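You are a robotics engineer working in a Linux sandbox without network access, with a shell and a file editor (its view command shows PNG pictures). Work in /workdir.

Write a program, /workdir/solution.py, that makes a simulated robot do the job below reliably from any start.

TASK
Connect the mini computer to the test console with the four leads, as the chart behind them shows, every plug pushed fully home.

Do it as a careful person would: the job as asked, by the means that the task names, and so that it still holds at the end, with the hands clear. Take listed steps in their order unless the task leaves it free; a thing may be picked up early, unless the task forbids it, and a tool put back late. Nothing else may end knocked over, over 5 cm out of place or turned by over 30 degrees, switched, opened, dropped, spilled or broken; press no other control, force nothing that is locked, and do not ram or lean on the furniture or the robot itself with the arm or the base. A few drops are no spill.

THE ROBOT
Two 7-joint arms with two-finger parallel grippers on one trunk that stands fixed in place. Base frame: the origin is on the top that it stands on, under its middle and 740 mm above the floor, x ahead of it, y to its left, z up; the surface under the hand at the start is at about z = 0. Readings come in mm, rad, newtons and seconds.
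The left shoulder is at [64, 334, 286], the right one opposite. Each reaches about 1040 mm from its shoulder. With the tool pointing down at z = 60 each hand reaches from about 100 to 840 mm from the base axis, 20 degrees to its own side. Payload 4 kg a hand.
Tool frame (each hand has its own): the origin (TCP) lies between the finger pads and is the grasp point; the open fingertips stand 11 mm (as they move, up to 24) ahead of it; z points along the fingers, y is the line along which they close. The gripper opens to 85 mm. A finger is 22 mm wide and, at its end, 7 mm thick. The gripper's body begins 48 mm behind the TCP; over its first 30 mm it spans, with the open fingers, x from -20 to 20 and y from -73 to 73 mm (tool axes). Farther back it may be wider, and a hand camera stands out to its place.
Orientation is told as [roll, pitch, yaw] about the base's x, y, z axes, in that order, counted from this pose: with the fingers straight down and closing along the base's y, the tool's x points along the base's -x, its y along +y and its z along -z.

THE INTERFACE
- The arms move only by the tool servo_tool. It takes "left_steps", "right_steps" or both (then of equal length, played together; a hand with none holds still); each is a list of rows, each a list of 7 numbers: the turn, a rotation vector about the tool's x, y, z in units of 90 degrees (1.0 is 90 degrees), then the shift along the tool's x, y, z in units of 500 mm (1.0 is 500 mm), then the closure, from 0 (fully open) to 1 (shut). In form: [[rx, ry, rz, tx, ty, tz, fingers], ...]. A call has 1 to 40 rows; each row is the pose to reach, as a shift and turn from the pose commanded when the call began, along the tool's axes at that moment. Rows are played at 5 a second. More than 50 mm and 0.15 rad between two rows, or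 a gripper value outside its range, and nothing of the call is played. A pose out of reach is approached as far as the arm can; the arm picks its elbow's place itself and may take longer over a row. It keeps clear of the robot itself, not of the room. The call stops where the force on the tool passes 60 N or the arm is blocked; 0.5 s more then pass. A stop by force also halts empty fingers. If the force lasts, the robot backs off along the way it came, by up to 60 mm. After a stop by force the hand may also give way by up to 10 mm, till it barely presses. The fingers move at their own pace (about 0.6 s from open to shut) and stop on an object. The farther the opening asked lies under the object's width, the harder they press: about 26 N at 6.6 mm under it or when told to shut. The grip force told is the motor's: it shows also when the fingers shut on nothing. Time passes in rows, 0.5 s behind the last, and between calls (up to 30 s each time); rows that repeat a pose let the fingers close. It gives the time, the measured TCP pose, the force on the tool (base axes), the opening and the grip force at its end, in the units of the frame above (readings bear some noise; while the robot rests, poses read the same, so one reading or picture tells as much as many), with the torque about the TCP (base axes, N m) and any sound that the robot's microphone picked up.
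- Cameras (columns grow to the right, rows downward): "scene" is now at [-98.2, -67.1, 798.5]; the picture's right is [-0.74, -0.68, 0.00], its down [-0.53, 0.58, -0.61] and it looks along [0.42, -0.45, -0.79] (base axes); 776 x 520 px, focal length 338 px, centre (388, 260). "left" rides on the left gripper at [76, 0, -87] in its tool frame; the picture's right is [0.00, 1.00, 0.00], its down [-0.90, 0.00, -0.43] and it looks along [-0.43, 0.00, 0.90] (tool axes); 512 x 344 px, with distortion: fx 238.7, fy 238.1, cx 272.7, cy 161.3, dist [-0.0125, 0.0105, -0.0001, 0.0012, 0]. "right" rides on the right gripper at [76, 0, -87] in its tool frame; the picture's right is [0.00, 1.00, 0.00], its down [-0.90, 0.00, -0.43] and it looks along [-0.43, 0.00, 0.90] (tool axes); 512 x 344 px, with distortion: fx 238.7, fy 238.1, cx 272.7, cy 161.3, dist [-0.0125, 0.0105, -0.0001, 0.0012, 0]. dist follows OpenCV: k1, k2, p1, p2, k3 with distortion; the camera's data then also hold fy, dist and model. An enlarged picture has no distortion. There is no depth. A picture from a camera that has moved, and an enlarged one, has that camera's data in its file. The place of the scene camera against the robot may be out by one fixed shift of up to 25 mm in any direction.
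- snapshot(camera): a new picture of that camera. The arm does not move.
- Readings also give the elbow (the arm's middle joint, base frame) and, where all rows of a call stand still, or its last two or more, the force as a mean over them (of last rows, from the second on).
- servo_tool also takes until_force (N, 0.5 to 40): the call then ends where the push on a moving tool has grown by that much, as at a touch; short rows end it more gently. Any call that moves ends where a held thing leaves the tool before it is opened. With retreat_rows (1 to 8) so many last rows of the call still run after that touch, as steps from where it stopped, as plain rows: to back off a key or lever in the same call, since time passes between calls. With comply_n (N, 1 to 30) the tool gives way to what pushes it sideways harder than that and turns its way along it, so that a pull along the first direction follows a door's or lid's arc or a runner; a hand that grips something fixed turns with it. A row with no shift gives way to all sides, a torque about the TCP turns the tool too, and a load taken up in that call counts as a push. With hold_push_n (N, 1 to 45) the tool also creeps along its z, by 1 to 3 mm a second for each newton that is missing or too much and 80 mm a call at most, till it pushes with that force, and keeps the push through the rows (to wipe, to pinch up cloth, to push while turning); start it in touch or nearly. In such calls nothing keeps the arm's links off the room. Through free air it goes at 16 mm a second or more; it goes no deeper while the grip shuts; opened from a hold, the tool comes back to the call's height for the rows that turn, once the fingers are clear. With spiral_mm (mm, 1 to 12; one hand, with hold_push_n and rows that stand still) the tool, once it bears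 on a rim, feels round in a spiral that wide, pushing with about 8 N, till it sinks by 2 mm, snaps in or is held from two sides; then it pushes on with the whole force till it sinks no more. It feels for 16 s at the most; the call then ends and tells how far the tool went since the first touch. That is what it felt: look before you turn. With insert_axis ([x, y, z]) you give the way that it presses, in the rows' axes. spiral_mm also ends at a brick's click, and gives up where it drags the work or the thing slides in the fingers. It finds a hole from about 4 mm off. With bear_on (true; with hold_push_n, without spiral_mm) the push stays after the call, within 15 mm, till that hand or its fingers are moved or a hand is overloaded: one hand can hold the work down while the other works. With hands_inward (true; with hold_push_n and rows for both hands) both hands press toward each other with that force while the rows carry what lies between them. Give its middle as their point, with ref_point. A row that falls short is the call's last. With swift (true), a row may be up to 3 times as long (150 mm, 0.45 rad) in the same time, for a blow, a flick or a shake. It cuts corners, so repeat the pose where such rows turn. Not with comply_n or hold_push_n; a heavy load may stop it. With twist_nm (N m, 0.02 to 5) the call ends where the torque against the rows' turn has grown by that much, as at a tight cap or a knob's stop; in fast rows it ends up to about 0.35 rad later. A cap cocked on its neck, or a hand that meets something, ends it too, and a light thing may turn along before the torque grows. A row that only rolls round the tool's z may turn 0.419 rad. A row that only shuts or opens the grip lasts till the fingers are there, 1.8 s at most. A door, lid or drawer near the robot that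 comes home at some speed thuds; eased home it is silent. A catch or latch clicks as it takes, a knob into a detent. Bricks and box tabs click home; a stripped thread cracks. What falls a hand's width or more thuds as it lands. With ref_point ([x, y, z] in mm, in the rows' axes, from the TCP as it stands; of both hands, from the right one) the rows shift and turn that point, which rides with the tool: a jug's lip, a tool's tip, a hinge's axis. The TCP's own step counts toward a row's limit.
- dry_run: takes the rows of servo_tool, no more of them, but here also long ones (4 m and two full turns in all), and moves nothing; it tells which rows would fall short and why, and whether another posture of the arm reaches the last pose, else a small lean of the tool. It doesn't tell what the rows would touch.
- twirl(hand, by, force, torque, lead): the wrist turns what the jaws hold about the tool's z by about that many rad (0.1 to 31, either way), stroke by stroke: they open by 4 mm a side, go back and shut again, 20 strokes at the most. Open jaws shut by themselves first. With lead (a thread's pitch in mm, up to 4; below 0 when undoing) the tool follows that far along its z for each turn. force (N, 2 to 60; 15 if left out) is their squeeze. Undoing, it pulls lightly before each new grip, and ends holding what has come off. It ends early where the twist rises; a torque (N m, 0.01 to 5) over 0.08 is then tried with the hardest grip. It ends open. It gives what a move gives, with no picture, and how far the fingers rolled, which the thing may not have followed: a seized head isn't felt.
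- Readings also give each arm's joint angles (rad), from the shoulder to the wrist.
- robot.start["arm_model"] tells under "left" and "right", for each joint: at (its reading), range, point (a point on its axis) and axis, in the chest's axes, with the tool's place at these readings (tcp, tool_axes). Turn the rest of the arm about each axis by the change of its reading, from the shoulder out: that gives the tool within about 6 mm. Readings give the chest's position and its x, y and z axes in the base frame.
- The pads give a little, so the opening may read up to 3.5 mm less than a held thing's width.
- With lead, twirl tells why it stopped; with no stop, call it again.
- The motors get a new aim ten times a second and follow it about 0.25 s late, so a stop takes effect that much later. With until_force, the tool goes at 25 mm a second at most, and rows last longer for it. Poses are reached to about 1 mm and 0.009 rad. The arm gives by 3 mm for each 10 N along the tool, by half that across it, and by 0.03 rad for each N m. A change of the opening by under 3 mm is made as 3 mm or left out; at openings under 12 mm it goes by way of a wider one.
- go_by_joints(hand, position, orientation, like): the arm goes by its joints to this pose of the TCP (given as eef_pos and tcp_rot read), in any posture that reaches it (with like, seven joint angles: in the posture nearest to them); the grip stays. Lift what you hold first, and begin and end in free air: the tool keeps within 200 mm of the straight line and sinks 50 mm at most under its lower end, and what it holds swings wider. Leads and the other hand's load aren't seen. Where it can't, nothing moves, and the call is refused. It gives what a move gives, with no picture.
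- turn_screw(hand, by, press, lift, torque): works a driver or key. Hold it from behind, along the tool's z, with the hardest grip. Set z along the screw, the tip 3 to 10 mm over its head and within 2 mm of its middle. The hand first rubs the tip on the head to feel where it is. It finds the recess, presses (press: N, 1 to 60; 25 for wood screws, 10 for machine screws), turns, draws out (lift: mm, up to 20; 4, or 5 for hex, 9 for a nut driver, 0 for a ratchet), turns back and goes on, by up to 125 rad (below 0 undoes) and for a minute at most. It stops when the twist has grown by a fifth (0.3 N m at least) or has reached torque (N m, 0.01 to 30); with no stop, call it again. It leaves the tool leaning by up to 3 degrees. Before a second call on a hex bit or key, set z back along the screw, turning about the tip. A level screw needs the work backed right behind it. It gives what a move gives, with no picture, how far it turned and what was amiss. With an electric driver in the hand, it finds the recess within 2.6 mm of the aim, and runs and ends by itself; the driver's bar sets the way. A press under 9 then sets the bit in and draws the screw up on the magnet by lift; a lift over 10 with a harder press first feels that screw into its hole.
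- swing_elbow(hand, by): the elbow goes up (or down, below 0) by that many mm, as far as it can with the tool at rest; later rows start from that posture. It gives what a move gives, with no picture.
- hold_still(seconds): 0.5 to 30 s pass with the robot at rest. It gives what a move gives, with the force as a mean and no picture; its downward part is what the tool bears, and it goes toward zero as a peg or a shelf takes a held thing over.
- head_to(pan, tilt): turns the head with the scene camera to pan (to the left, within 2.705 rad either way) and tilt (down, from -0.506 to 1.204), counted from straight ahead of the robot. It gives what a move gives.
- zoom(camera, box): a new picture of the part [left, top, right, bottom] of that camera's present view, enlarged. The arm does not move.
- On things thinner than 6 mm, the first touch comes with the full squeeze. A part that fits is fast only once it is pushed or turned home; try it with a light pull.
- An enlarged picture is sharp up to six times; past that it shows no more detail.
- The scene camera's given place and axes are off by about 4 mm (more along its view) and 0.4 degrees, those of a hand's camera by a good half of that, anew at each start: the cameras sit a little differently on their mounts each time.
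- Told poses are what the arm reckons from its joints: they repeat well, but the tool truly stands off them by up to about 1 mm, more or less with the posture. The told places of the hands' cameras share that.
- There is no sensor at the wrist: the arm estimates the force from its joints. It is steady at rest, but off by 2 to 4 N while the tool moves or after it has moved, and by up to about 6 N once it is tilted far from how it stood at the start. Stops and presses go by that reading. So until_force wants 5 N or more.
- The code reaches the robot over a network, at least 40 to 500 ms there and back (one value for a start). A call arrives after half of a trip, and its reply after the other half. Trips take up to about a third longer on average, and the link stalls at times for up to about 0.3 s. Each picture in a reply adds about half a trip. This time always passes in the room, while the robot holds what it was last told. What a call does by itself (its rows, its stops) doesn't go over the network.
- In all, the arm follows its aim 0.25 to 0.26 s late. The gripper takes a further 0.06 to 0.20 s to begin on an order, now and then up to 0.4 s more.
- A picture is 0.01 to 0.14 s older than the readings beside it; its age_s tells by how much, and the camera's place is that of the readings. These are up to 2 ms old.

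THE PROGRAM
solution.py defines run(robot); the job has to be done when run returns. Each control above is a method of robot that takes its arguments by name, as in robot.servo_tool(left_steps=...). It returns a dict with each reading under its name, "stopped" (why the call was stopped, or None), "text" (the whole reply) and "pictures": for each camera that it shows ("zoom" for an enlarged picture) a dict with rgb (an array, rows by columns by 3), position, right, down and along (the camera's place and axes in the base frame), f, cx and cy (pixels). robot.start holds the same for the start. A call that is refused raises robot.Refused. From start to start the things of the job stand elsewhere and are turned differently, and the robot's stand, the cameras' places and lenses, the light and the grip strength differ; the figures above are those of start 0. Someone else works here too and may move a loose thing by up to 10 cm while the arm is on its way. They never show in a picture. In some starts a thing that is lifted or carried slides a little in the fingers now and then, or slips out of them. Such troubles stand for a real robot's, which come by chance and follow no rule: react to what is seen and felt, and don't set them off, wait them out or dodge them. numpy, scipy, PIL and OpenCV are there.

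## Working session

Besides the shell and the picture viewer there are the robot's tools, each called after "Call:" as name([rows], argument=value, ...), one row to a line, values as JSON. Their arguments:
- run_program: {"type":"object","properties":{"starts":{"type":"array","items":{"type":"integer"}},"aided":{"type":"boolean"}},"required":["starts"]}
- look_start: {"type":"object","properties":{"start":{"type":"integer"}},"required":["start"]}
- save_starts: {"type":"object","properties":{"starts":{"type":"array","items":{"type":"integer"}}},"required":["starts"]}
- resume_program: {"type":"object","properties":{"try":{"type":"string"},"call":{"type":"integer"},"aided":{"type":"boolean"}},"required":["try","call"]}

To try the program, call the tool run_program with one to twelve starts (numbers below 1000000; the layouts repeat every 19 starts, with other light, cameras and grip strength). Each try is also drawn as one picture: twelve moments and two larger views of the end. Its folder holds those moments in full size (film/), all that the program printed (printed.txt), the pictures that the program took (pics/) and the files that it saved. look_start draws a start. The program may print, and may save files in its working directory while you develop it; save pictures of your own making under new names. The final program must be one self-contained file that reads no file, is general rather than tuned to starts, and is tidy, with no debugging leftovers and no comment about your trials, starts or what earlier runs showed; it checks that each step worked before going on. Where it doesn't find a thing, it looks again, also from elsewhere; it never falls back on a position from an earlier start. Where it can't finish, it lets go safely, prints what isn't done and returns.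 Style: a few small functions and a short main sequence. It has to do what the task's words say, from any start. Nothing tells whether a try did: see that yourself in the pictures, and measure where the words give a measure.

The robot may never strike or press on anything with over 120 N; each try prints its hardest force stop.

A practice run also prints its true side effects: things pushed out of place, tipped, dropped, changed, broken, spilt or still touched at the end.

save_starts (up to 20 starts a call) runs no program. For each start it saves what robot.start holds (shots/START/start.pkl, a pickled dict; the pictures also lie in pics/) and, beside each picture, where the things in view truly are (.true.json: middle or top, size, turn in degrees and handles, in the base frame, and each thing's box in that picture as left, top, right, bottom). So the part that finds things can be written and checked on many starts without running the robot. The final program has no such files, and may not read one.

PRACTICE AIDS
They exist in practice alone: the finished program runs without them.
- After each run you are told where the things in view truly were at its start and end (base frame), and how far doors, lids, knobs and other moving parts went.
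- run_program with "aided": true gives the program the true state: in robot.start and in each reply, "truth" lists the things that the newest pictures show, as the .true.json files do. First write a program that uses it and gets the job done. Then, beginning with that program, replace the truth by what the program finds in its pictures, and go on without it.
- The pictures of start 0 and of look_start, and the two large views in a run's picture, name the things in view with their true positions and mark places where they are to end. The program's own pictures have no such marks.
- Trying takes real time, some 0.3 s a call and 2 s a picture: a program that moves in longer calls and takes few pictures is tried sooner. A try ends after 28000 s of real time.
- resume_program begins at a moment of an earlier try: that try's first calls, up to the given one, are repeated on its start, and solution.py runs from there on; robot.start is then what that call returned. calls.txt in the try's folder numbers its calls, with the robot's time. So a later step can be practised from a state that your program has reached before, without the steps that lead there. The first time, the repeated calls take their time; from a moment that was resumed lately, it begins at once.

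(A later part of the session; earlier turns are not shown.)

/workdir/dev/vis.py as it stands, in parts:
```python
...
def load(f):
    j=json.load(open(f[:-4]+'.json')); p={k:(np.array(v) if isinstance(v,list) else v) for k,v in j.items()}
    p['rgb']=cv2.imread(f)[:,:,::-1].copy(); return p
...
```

View /workdir/pics/a.png

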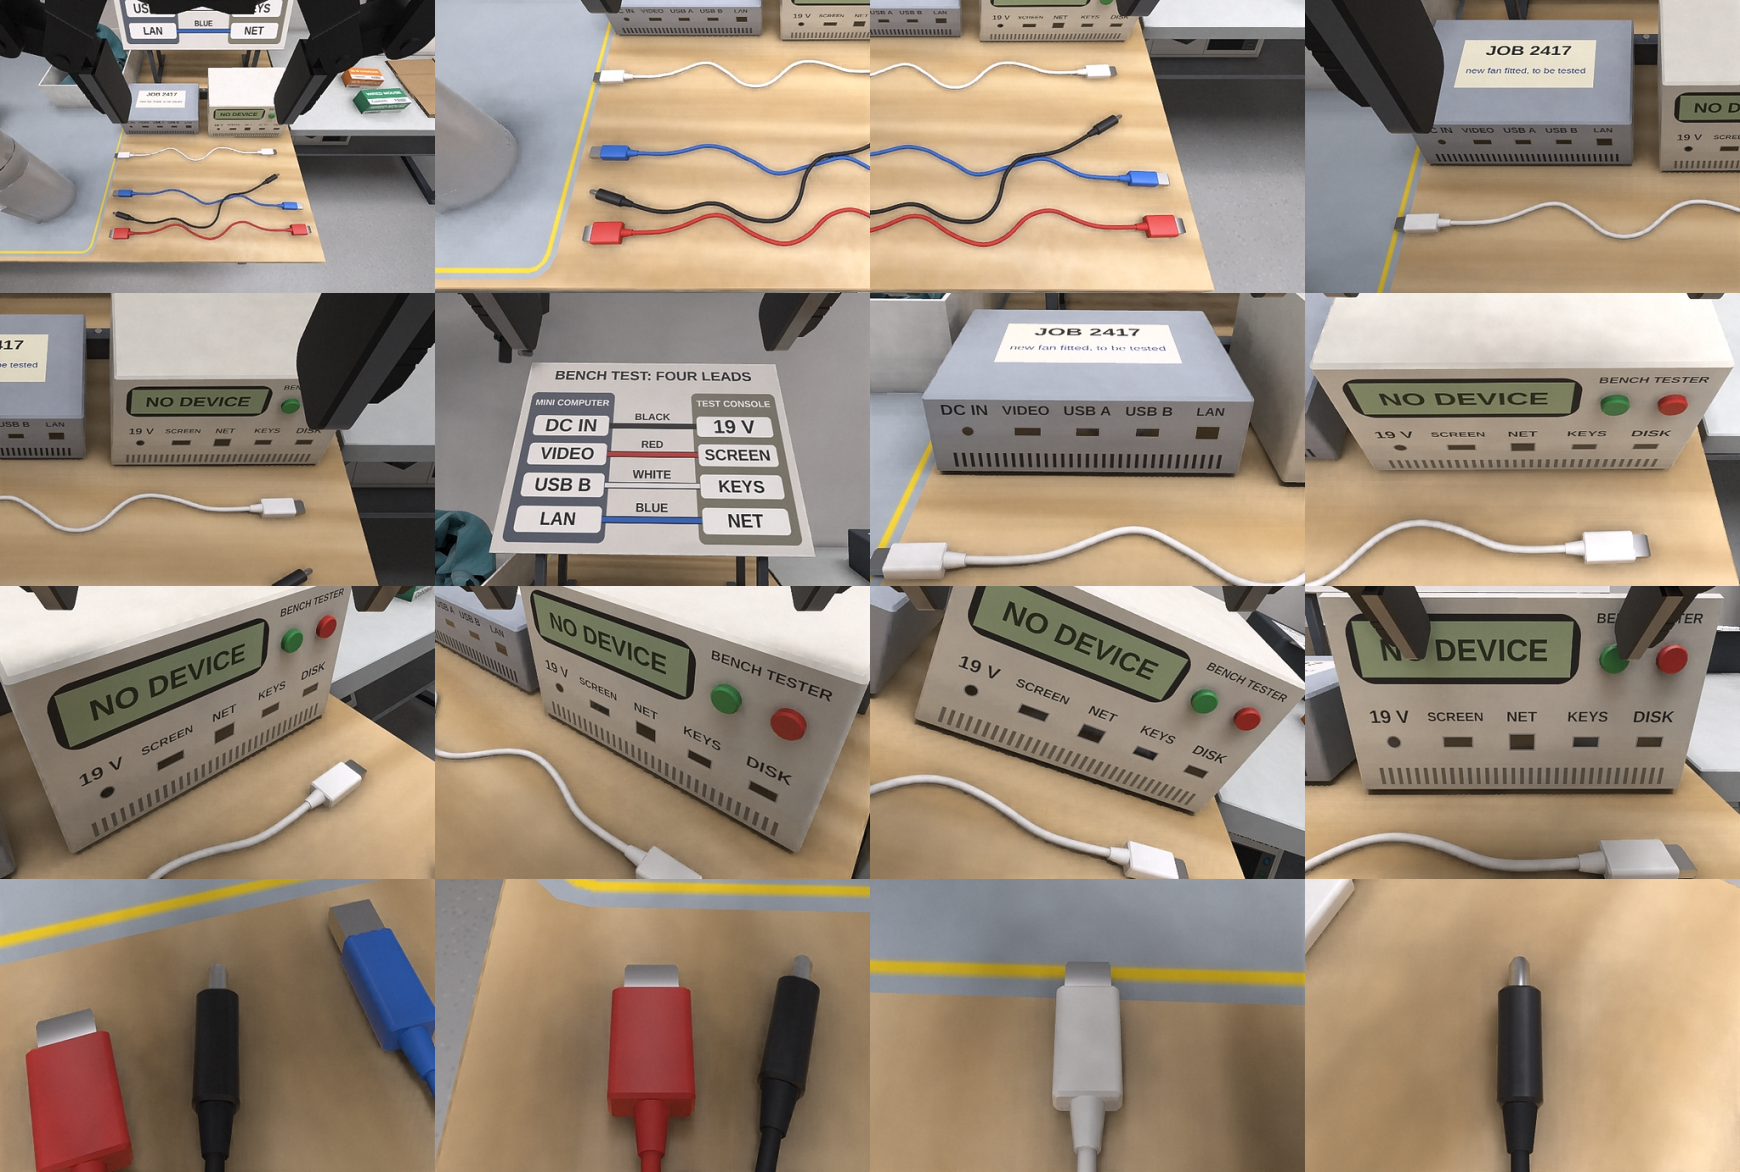

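View /workdir/pics/b.png

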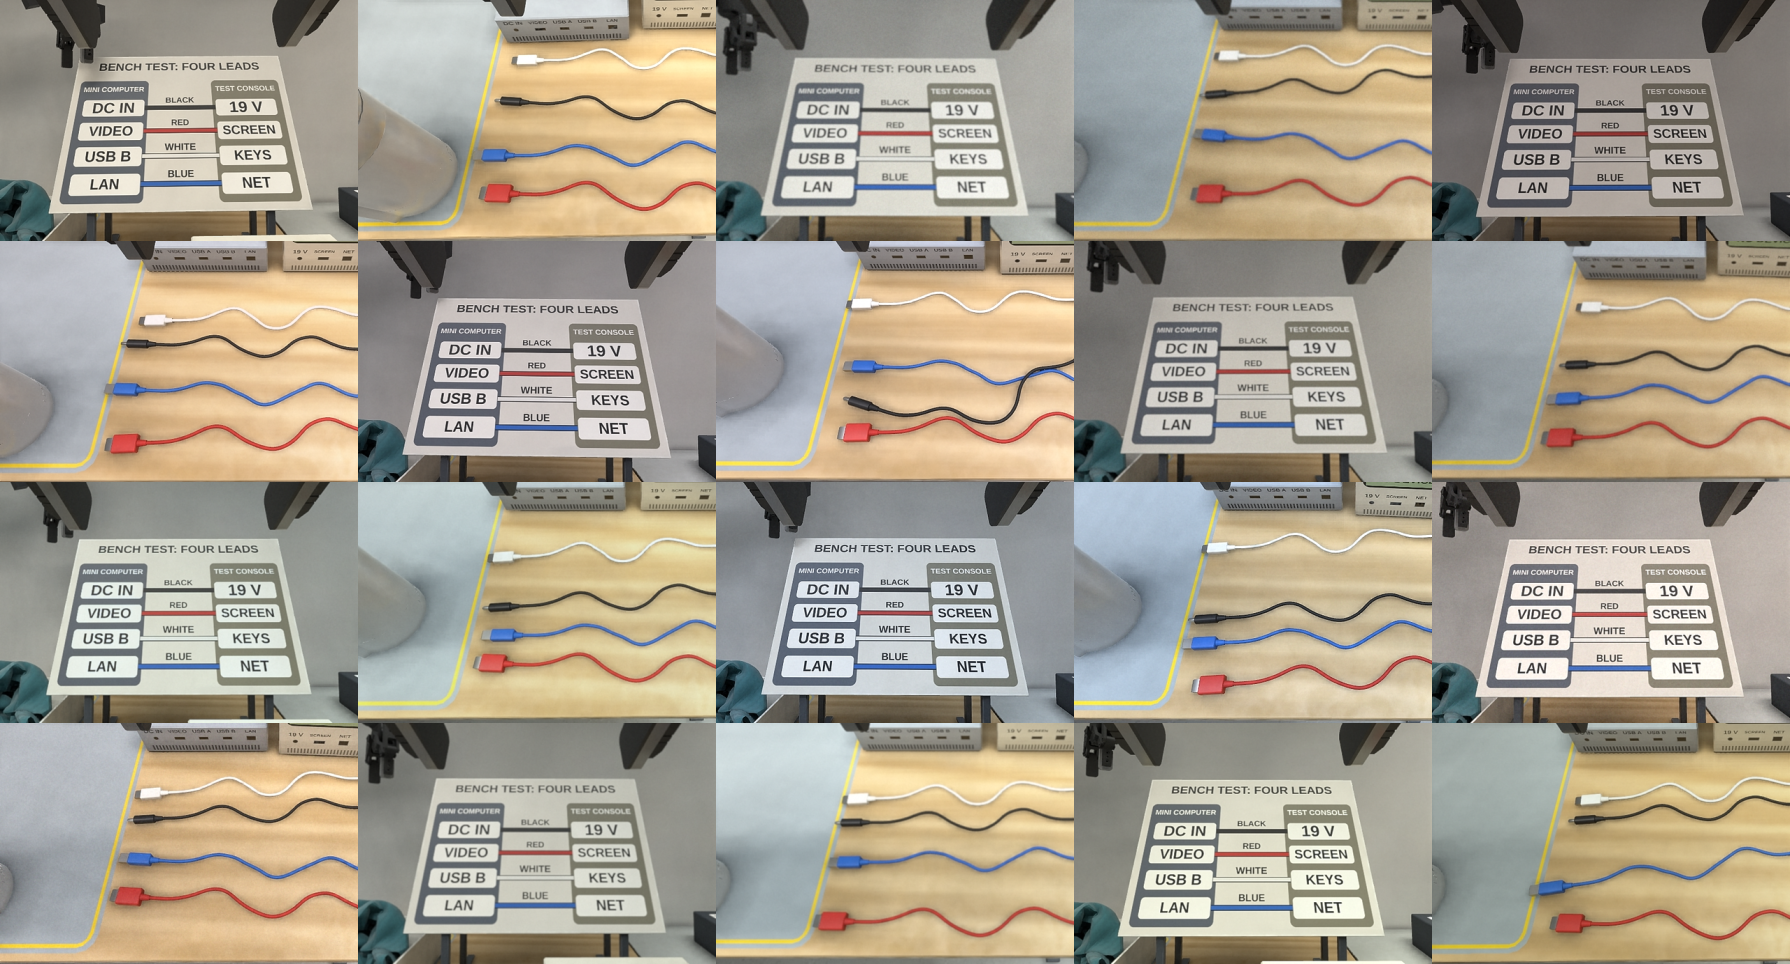

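```bash
cd /workdir; ls; ls dev runs; cat dev/g1.py
```

```text
dev
pics
runs
shots
solution.py
start0
dev:
base.py
e1.py
e2.py
e3.py
e4.py
g1.py
kin.py
mont.py
t1.py
t2.py
vis.py

runs:
002_start1
003_start1
004_start0
004_start12
004_start4
004_start7
005_start1
006_start1
007_start3
008_start19
008_start21
008_start22
008_start23
008_start24
008_start25
008_start27
008_start28
008_start29
008_start30
import numpy as np, cv2, pickle
from scipy.spatial.transform import Rotation as Rot
DOWN = np.diag([-1.0, 1.0, -1.0])
U = np.array([1, -1, 0]) / np.sqrt(2); V = np.array([1, 1, 0]) / np.sqrt(2); UP = np.array([0, 0, 1.0])
def tool(yaw, lean=0.0, roll=0.0):
    return Rot.from_euler('yxz', [-lean, roll, yaw], degrees=True).as_matrix() @ DOWN
class Hand:
    def __init__(s, robot):
        s.robot, s.state, s.closure = robot, robot.start, 0.0
        s.lens = robot.start['pictures']['right']; p, R = s.pose()
        s.eye = R.T @ (s.lens['position'] - p); s.axes = R.T @ np.column_stack([s.lens[k] for k in ('right', 'down', 'along')])
    def pose(s):
        return np.array(s.state['right_eef_pos']), Rot.from_euler('xyz', s.state['right_tcp_rot']).as_matrix() @ DOWN
    def move(s, p, R, step=45, **kw):
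        p0, R0 = s.pose(); d = R0.T @ (p - p0); r = Rot.from_matrix(R0.T @ R).as_rotvec()
        n = int(max(1, np.ceil(np.linalg.norm(d) / step), np.ceil(np.linalg.norm(r) / 0.14)))
        s.state = s.robot.servo_tool(right_steps=[[*(r * k / n / (np.pi / 2)), *(d * k / n / 500), s.closure] for k in range(1, n + 1)], **kw)
        e = np.linalg.norm(s.pose()[0] - p)
        if e > 4 or s.state['stopped']: print('MISS', round(e), [(k, v) for k, v in s.state.items() if 'short' in k], s.state['stopped'])
    def view(s, target, R, dist, ang=16):
        s.move(target - R @ (s.eye + dist * np.array([-np.sin(np.radians(ang)), 0, np.cos(np.radians(ang))])), R)
    def look(s, target, width):
        p, R = s.pose(); c = s.axes.T @ (R.T @ (target - p) - s.eye); L = s.lens
        half = np.array([256, 172]) * np.clip(L['f'] * width / c[2] / 512, 1 / 6, 1)
        mid = np.clip(L['f'] * c[:2] / c[2] + [L['cx'], L['cy']], half, [512, 344] - half)
        r = s.robot.zoom(camera='right', box=[float(x) for x in (*(mid - half), *(mid + half))])
        pic = r['pictures']['zoom']; pic['tool'] = (p, R); pic['truth'] = r.get('truth')
        return pic
def run(robot):
    h = Hand(robot); D = {}
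    T = {t['name']: t for t in robot.start['truth']}
    mid = np.array(T['white washing tub']['centre']) * [1, 1, 0] + 312 * U - 232 * V
    h.move(mid - 235 * V + 342 * UP, tool(45, 6))
    D['wide'] = h.look(mid, 5000)
    D['table'] = [h.look(mid + k * 130 * U - 150 * V, 480) for k in (-1, 1)]
    D['faces'] = [h.look(mid + k * 106 * U + 30 * UP, 380) for k in (-1, 1)]
    h.move(mid - 110 * V + 330 * UP, tool(45, 68))
    D['chart'] = h.look(mid + 240 * V + 260 * UP, 640)
    D['calib'] = []
    for k, dy, lean, roll, dist in ((-1, 0, 35, 0, 270), (1, 0, 12, 0, 270), (1, -35, 30, 0, 230), (1, 35, 30, 0, 230), (1, 0, 35, -25, 230), (1, 0, 45, 0, 160)):
        c = mid + k * 106 * U + 30 * UP
        h.view(c, tool(45 + dy, lean, roll), dist); D['calib'].append(h.look(c, 260))
    h.move(mid - 160 * V + 200 * UP, tool(45, 10))
    D['close'] = []
    plugs = sorted([t for t in D['wide']['truth'] if 'plug' in t['name']], key=lambda t: (np.dot(t['centre'], U) > mid @ U, t['name']))
    for t in plugs:
        near = np.dot(t['centre'], U) < mid @ U
        if (near and t['name'][:3] == 'blu') or (not near and t['name'][:3] == 'red'): continue
        c = np.array(t['centre'])
        R = tool(t['yaw'] + 90, 25 if near else 10)
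        h.closure = 0.65
        h.move(c + UP * 95 - R[:, 2] * 24 - R[:, 0] * [1, 1, 0] * 25, R); D['close'].append((t, h.look(c, 110)))
    pickle.dump(D, open('data.pkl', 'wb'))
```

```bash
cd /workdir; cat dev/base.py; cat dev/vis.py; cat dev/t2.py; cat dev/mont.py; cat dev/kin.py
```

```text
import numpy as np, cv2, pickle
from scipy.spatial.transform import Rotation as Rot
np.set_printoptions(precision=2, suppress=True, linewidth=160)
DOWN = np.diag([-1.0, 1.0, -1.0])
U = np.array([1, -1, 0]) / np.sqrt(2); V = np.array([1, 1, 0]) / np.sqrt(2); Z = np.array([0, 0, 1.0])
def W(u, v, z): return u * U + v * V + z * Z
def uvz(p): return np.array([np.dot(p, U), np.dot(p, V), p[2]])
def tool(yaw, lean=0.0):
    return Rot.from_euler('yz', [-lean, yaw], degrees=True).as_matrix() @ DOWN
def rpy(R): return Rot.from_matrix(R @ DOWN).as_euler('xyz')
class Arm:
    def __init__(s, robot, side='right'):
        s.robot, s.side = robot, side
        s.last = robot.start; s.grip = 1 - min(85, s.last[side + '_opening']) / 85; s.sync()
    def pose(s):
        return np.array(s.last[s.side + '_eef_pos'], float), Rot.from_euler('xyz', s.last[s.side + '_tcp_rot']).as_matrix() @ DOWN
    def sync(s): s.p, s.R = s.pose()
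    def rows(s, p, R, step=40, turn=0.13):
        d = s.R.T @ (p - s.p); r = Rot.from_matrix(s.R.T @ R).as_rotvec()
        n = int(max(1, np.ceil(np.linalg.norm(d) / step), np.ceil(np.linalg.norm(r) / turn)))
        return [[*(r * k / n / (np.pi / 2)), *(d * k / n / 500), s.grip] for k in range(1, n + 1)]
    def log(s, tag):
        r = s.last; p, R = s.pose()
        print(tag, 't', r['time_s'], 'p', uvz(p), 'err', uvz(p - s.p), np.degrees(uvz(Rot.from_matrix(R @ s.R.T).as_rotvec())), 'F', uvz(r[s.side + '_force']), 'op', r[s.side + '_opening'], r[s.side + '_gripper_force'], 'q', np.array(r[s.side + '_joint angles']), r['stopped'] or '',
              {k: v for k, v in r.items() if not k.startswith(('left_', 'right_', 'chest', 'head', 'right joints')) and k not in ('text', 'truth', 'pictures', 'stopped', 'time_s')} or '')
    def move(s, p, R=None, step=40, tag='move', **kw):
        R = s.R if R is None else R
        s.last = s.robot.servo_tool(**{s.side + '_steps': s.rows(p, R, step)}, **kw)
        s.p, s.R = np.array(p, float), R
        s.log(tag)
        q, Q = s.pose()
        if s.last['stopped'] or any('short' in k for k in s.last): s.sync()
        return s.last
    def jaws(s, w):
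        s.grip = 1 - w / 85
        s.last = s.robot.servo_tool(**{s.side + '_steps': [[0] * 6 + [s.grip]] * 3}); s.log('jaws')
def zoom_at(robot, pic, p, k):
    d = p - pic['position']; x = pic['cx'] + pic['f'] * d @ pic['right'] / (d @ pic['along']); y = pic['cy'] + pic['f'] * d @ pic['down'] / (d @ pic['along'])
    w, h = 256 / k, 172 / k
    x = np.clip(x, w, 512 - w); y = np.clip(y, h, 344 - h)
    return robot.zoom(camera='right', box=[float(x - w), float(y - h), float(x + w), float(y + h)])
import sys; sys.path.insert(0,'/workdir/dev')
from base import *
import json,glob
def load(f):
    j=json.load(open(f[:-4]+'.json')); p={k:(np.array(v) if isinstance(v,list) else v) for k,v in j.items()}
    p['rgb']=cv2.imread(f)[:,:,::-1].copy(); return p
def project(pic,P):
    d=np.asarray(P,float)-pic['position']; z=d@pic['along']; x=d@pic['right']/z; y=d@pic['down']/z
    if 'dist' in pic:
        k1,k2,p1,p2,k3=pic['dist']; r=x*x+y*y; g=1+k1*r+k2*r*r
        x,y=x*g+2*p1*x*y+p2*(r+2*x*x), y*g+p1*(r+2*y*y)+2*p2*x*y
    return np.stack([pic['cx']+pic['f']*x,pic['cy']+pic.get('fy',pic['f'])*y],-1)
def rect(pic,o,ex,ey,xs,ys):
    X,Y=np.meshgrid(xs,ys); uv=project(pic,o+X[...,None]*ex+Y[...,None]*ey).astype(np.float32)-0.5
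    return cv2.remap(pic['rgb'],uv[...,0],uv[...,1],cv2.INTER_CUBIC)
import pickle,glob,cv2,numpy as np
Ds={f.split('start')[1].split('/')[0]:pickle.load(open(f,'rb')) for f in sorted(glob.glob('/workdir/runs/008_*/data.pkl'))}
def grid(ims,cols,sc):
    ims=[cv2.resize(i[::-1,::-1,::-1],(int(512*sc),int(345*sc)),interpolation=cv2.INTER_AREA) for i in ims]
    while len(ims)%cols: ims.append(ims[0]*0)
    return np.vstack([np.hstack(ims[r:r+cols]) for r in range(0,len(ims),cols)])
D=Ds['23']
cv2.imwrite('/workdir/pics/a.png',grid([p['rgb'] for p in [D['wide']]+D['table']+D['faces']+[D['chart']]+D['calib']+[p for t,p in D['close'][:4]]],4,.85))
cv2.imwrite('/workdir/pics/b.png',grid([x for D in Ds.values() for x in (D['chart']['rgb'],D['table'][0]['rgb'])],5,.7))
import sys,cv2,numpy as np
# usage: mont.py out cols scale rot files...
out,cols,sc,rot=sys.argv[1],int(sys.argv[2]),float(sys.argv[3]),int(sys.argv[4])
ims=[]
for f in sys.argv[5:]:
    im=cv2.imread(f)
    if rot: im=im[::-1,::-1].copy()
    im=cv2.resize(im,None,fx=sc,fy=sc,interpolation=cv2.INTER_CUBIC if sc>1 else cv2.INTER_AREA)
    cv2.putText(im,f.split('/')[-1][:-4],(4,14),0,.5,(255,0,255),1)
    ims.append(im)
h=max(i.shape[0] for i in ims);w=max(i.shape[1] for i in ims)
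ims=[cv2.copyMakeBorder(i,0,h-i.shape[0],0,w-i.shape[1],0) for i in ims]
while len(ims)%cols: ims.append(ims[0]*0)
cv2.imwrite(out,np.vstack([np.hstack(ims[r:r+cols]) for r in range(0,len(ims),cols)]))
import sys; sys.path.insert(0,'/workdir/dev')
from base import *
S=pickle.load(open('/workdir/shots/0/start.pkl','rb'))
def fk(q,side='right',S=S):
    m=S['arm_model'][side]; R=np.eye(3); t=np.zeros(3); pts=[];axs=[]
    for i in range(7):
        p=R@np.array(m['point'][i])+t; a=R@np.array(m['axis'][i]); a/=np.linalg.norm(a)
        pts.append(p+S['chest position']); axs.append(a)
        Q=Rot.from_rotvec(a*(q[i]-m['at'][i])).as_matrix()
        R=Q@R; t=Q@(t-p)+p
    return R@np.array(m['tcp'])+t+S['chest position'], R@np.array(m['tool_axes']).T, np.array(pts), np.array(axs)
if __name__=='__main__':
    p,R,pts,ax=fk([-0.646, 0.689, 0.471, 2.457, -1.354, 0.998, 0.019]); print(p,rpy(R)); print(pts)
    for q4 in (2.53,2.45,2.3,0.035,0.4):
        p,R,pts,ax=fk([0,0.5,0,q4,0,1,0]); print(q4,np.linalg.norm(pts[5]-pts[1]),np.linalg.norm(pts[5]-[60,-330,285.9]), np.linalg.norm(p-pts[5]))
```

View /workdir/pics/a.png

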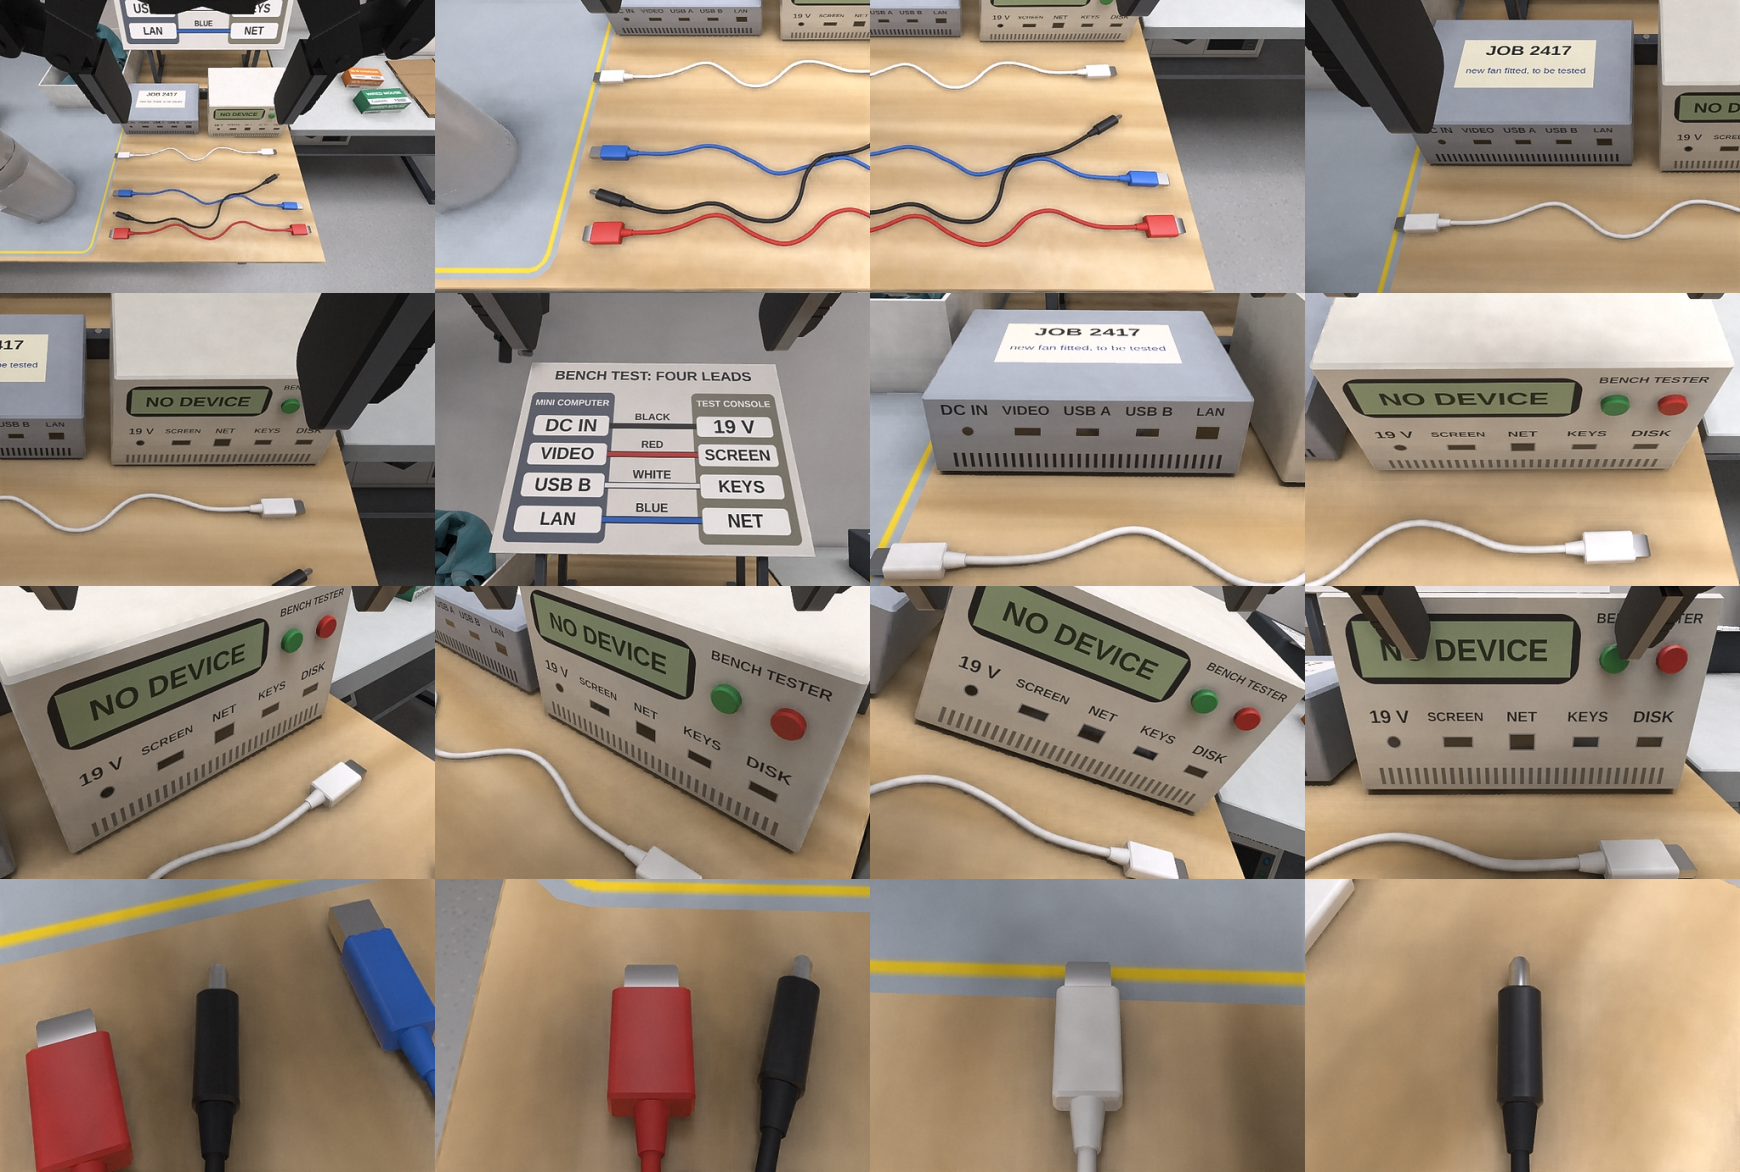

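View /workdir/pics/b.png

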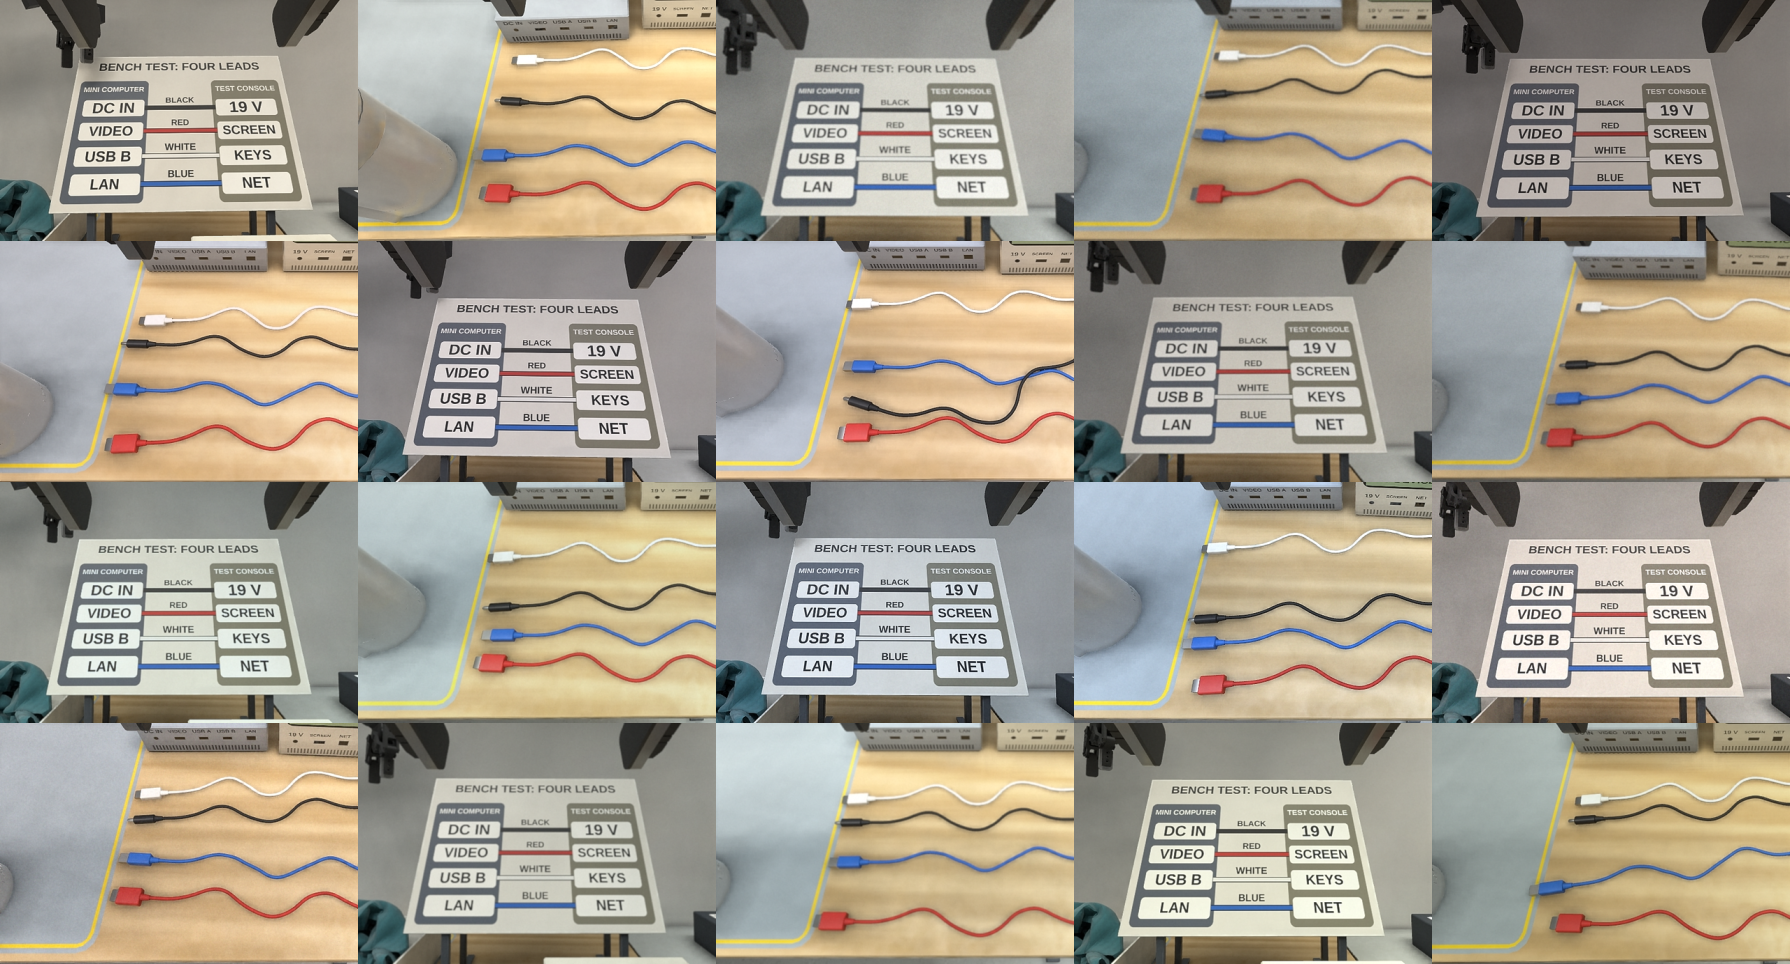

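```bash
cd /workdir; python3 -c "
import pickle,numpy as np
np.set_printoptions(precision=2,suppress=True)
D=pickle.load(open('runs/008_start23/data.pkl','rb'))
for t in D['wide']['truth']: print(t)
p=D['wide']; print({k:v for k,v in p.items() if k not in ('rgb','truth')})
S=pickle.load(open('shots/0/start.pkl','rb')); print(S.keys()); print({k:v for k,v in S['pictures']['right'].items() if k!='rgb'})
"; cat dev/e4.py
```

```text
{'name': 'black power lead', 'centre': [268.0, -574.0, 4.0], 'corners': [[155.0, -486.0, 6.0], [404.0, -625.0, 6.0], [404.0, -625.0, 6.0], [155.0, -486.0, 6.0]], 'top_z': 6.0}
{'name': 'black plug', 'centre': [142.0, -463.0, 6.0], 'size': [11.0, 11.0, 38.0], 'yaw': 29.0, 'tilt': 90, 'foot_top_z': [0.0, 11.0]}
{'name': 'black plug', 'centre': [430.0, -632.0, 6.0], 'size': [11.0, 11.0, 38.0], 'yaw': -105.0, 'tilt': 90, 'foot_top_z': [0.0, 11.0]}
{'name': 'red video lead', 'centre': [250.0, -610.0, 3.0], 'corners': [[139.0, -509.0, 6.0], [356.0, -717.0, 6.0], [356.0, -717.0, 6.0], [139.0, -509.0, 6.0]], 'top_z': 6.0}
{'name': 'red plug', 'centre': [120.0, -491.0, 6.0], 'size': [20.0, 11.0, 37.0], 'yaw': 46.0, 'tilt': 90, 'foot_top_z': [0.0, 11.0]}
{'name': 'red plug', 'centre': [375.0, -735.0, 6.0], 'size': [20.0, 11.0, 37.0], 'yaw': -134.0, 'tilt': 90, 'foot_top_z': [0.0, 11.0]}
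{'name': 'white usb lead', 'centre': [355.0, -461.0, 3.0], 'corners': [[243.0, -361.0, 5.0], [461.0, -567.0, 5.0], [461.0, -567.0, 5.0], [243.0, -361.0, 5.0]], 'top_z': 5.0}
{'name': 'white plug', 'centre': [224.0, -343.0, 5.0], 'size': [16.0, 9.0, 37.0], 'yaw': 47.0, 'tilt': 90, 'foot_top_z': [0.0, 9.0]}
{'name': 'white plug', 'centre': [481.0, -585.0, 5.0], 'size': [16.0, 9.0, 37.0], 'yaw': -133.0, 'tilt': 90, 'foot_top_z': [0.0, 9.0]}
{'name': 'blue network lead', 'centre': [292.0, -558.0, 3.0], 'corners': [[385.0, -677.0, 6.0], [385.0, -677.0, 6.0], [190.0, -446.0, 6.0], [190.0, -446.0, 6.0]], 'top_z': 6.0}
{'name': 'blue plug', 'centre': [171.0, -426.0, 6.0], 'size': [14.0, 12.0, 41.0], 'yaw': 44.0, 'tilt': 90, 'foot_top_z': [0.0, 12.0]}
{'name': 'blue plug', 'centre': [405.0, -698.0, 6.0], 'size': [14.0, 12.0, 41.0], 'yaw': -137.0, 'tilt': 90, 'foot_top_z': [0.0, 12.0]}
{'name': 'teal staff t-shirt', 'centre': [350.0, -51.0, 56.0], 'corners': [[218.0, -47.0, 36.0], [346.0, -184.0, 7.0], [445.0, -23.0, 6.0], [327.0, 55.0, 65.0]], 'top_z': 155.0, 'own_corners': [[269.0, -96.0, 6.0], [316.0, -75.0, 5.0], [323.0, -162.0, 19.0], [337.0, -134.0, 5.0]], 'lies_open': 0.1, 'neck': [374.0, -23.0, 100.0]}
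{'name': 'white washing tub', 'centre': [350.0, -50.0, 40.0], 'size': [204.0, 274.0, 80.0], 'yaw': -45.0, 'tilt': 0, 'foot_top_z': [0.0, 80.0]}
{'name': 'test console', 'centre': [522.0, -468.0, 56.0], 'size': [188.0, 130.0, 112.0], 'yaw': -45.0, 'tilt': 0, 'foot_top_z': [0.0, 112.0]}
{'name': 'mini computer', 'centre': [378.0, -314.0, 30.0], 'size': [188.0, 130.0, 60.0], 'yaw': -45.0, 'tilt': 0, 'foot_top_z': [0.0, 60.0]}
{'position': array([ 180.6, -661.2,  421.4]), 'right': array([-0.7 ,  0.71,  0.  ]), 'down': array([0.61, 0.6 , 0.52]), 'along': array([ 0.37,  0.37, -0.85]), 'f': 238.3, 'cx': 273.1, 'cy': 161.9, 'age_s': 0.138, 'tool': (array([ 239.9, -601.3,  341.6]), array([[-0.71, -0.7 ,  0.07],
       [-0.7 ,  0.71,  0.08],
       [-0.11,  0.  , -0.99]]))}
dict_keys(['stopped', 'text', 'time_s', 'left_eef_pos', 'left_tcp_rot', 'left_force', 'left_moment', 'left_opening', 'left_gripper_force', 'left_joint angles', 'left_elbow', 'right_eef_pos', 'right_tcp_rot', 'right_force', 'right_moment', 'right_opening', 'right_gripper_force', 'right_joint angles', 'right_elbow', 'chest position', 'chest axes', 'head pan, tilt', 'pictures', 'arm_model'])
{'position': array([ 284.5, -513.4,  474. ]), 'right': array([0., 1., 0.]), 'down': array([ 0.9 , -0.  ,  0.43]), 'along': array([ 0.43,  0.  , -0.9 ]), 'f': 238.7, 'cx': 272.7, 'cy': 161.3, 'fy': 238.1, 'dist': array([-0.01,  0.01, -0.  ,  0.  ,  0.  ]), 'model': 'radial', 'age_s': 0.04}
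SIZE = {'white': (16, 9, 9), 'black': (11, 11, 10), 'red': (20, 11, 9), 'blue': (14, 12, 13)}
def look(robot, a, p):
    r = robot.snapshot(camera='right'); zoom_at(robot, r['pictures']['right'], p, 3.5)
    return r['truth']
def show(T, names): print('TRUE', [(t['name'], uvz(t['centre']), t['yaw'], t['tilt']) for t in T if t['name'] in names])
def run(robot):
    a = Arm(robot)
    face = uvz([413, -278.6, 0]) - [0, 65, 0]
    for col, far, su, lean in (('white', 0, 35, 10), ('white', 1, 212 + 35, 10), ('black', 1, 212 - 70, 10), ('blue', 0, 70, 26), ('blue', 1, 212, 10), ('red', 1, 212 - 35, 10)):
        w, h, nose = SIZE[col]
        a.move(W(face[0] + 100, face[1] - 180, 300), tool(45, 0))
        T = sorted([t for t in robot.snapshot(camera='right')['truth'] if t['name'] == col + ' plug'], key=lambda t: uvz(t['centre'])[0])
        show(T, [col + ' plug'])
        t = [t for t in T if t['centre'][2] < 20][0 if not far else -1]
        yaw = t['yaw'] + 90
        n = np.array([np.cos(np.radians(yaw)), np.sin(np.radians(yaw)), 0])
        tip = np.array(t['centre']) + n * (28 + nose) / 2; tip[2] = h / 2
        R = tool(yaw, lean); th = np.radians(lean)
        pad = tip - n * (nose + 18); pad[2] = 1 + 11 * abs(np.sin(th))
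        p = pad - 24 * R[:, 2]
        a.grip = 1 - (w + 12) / 85
        a.move(p + Z * 100, R)
        a.move(p + Z * 20, R); look(robot, a, pad)
        a.move(p, R, 5, until_force=8)
        if col == 'black':
            for k in range(3): a.move(a.p - Z * 1.5, tag='touch')
            a.move(p)
        a.jaws(0); look(robot, a, pad)
        q, Q = a.pose(); held = Q.T @ (tip - q); print('held', held)
        a.move(p + Z * 50, R, 15)
        R = tool(45, lean); s = W(face[0] + su, face[1], 36)
        a.move(s - R @ held - 30 * V + 20 * Z, R, 20)
        a.move(s - R @ held - 6 * V, R, 10); show(look(robot, a, s - 20 * V), [col + ' plug'])
        for k in range(14):
            a.move(a.p + (3 if k else 8) * V, R, 2, tag='push')
            print('   depth', round((a.pose()[0] + a.pose()[1] @ held - s) @ V, 1), 'of', nose)
            if abs(uvz(a.last['right_force'])[1]) > 30: break
        show(look(robot, a, s - 20 * V), (col + ' plug', 'mini computer', 'test console'))
        a.move(a.p - V * ((a.p - a.pose()[0]) @ V - 2), R, 4)
        a.jaws(w + 9)
        a.move(a.p + Z * 30 - V * 5, R, 10); show(look(robot, a, s - 20 * V), [col + ' plug'])
        a.move(a.p + Z * 100 - V * 50, R)
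        a.grip = 0
    a.move(W(face[0] + 100, face[1] - 180, 300), tool(45, 0)); robot.snapshot(camera='right')
```

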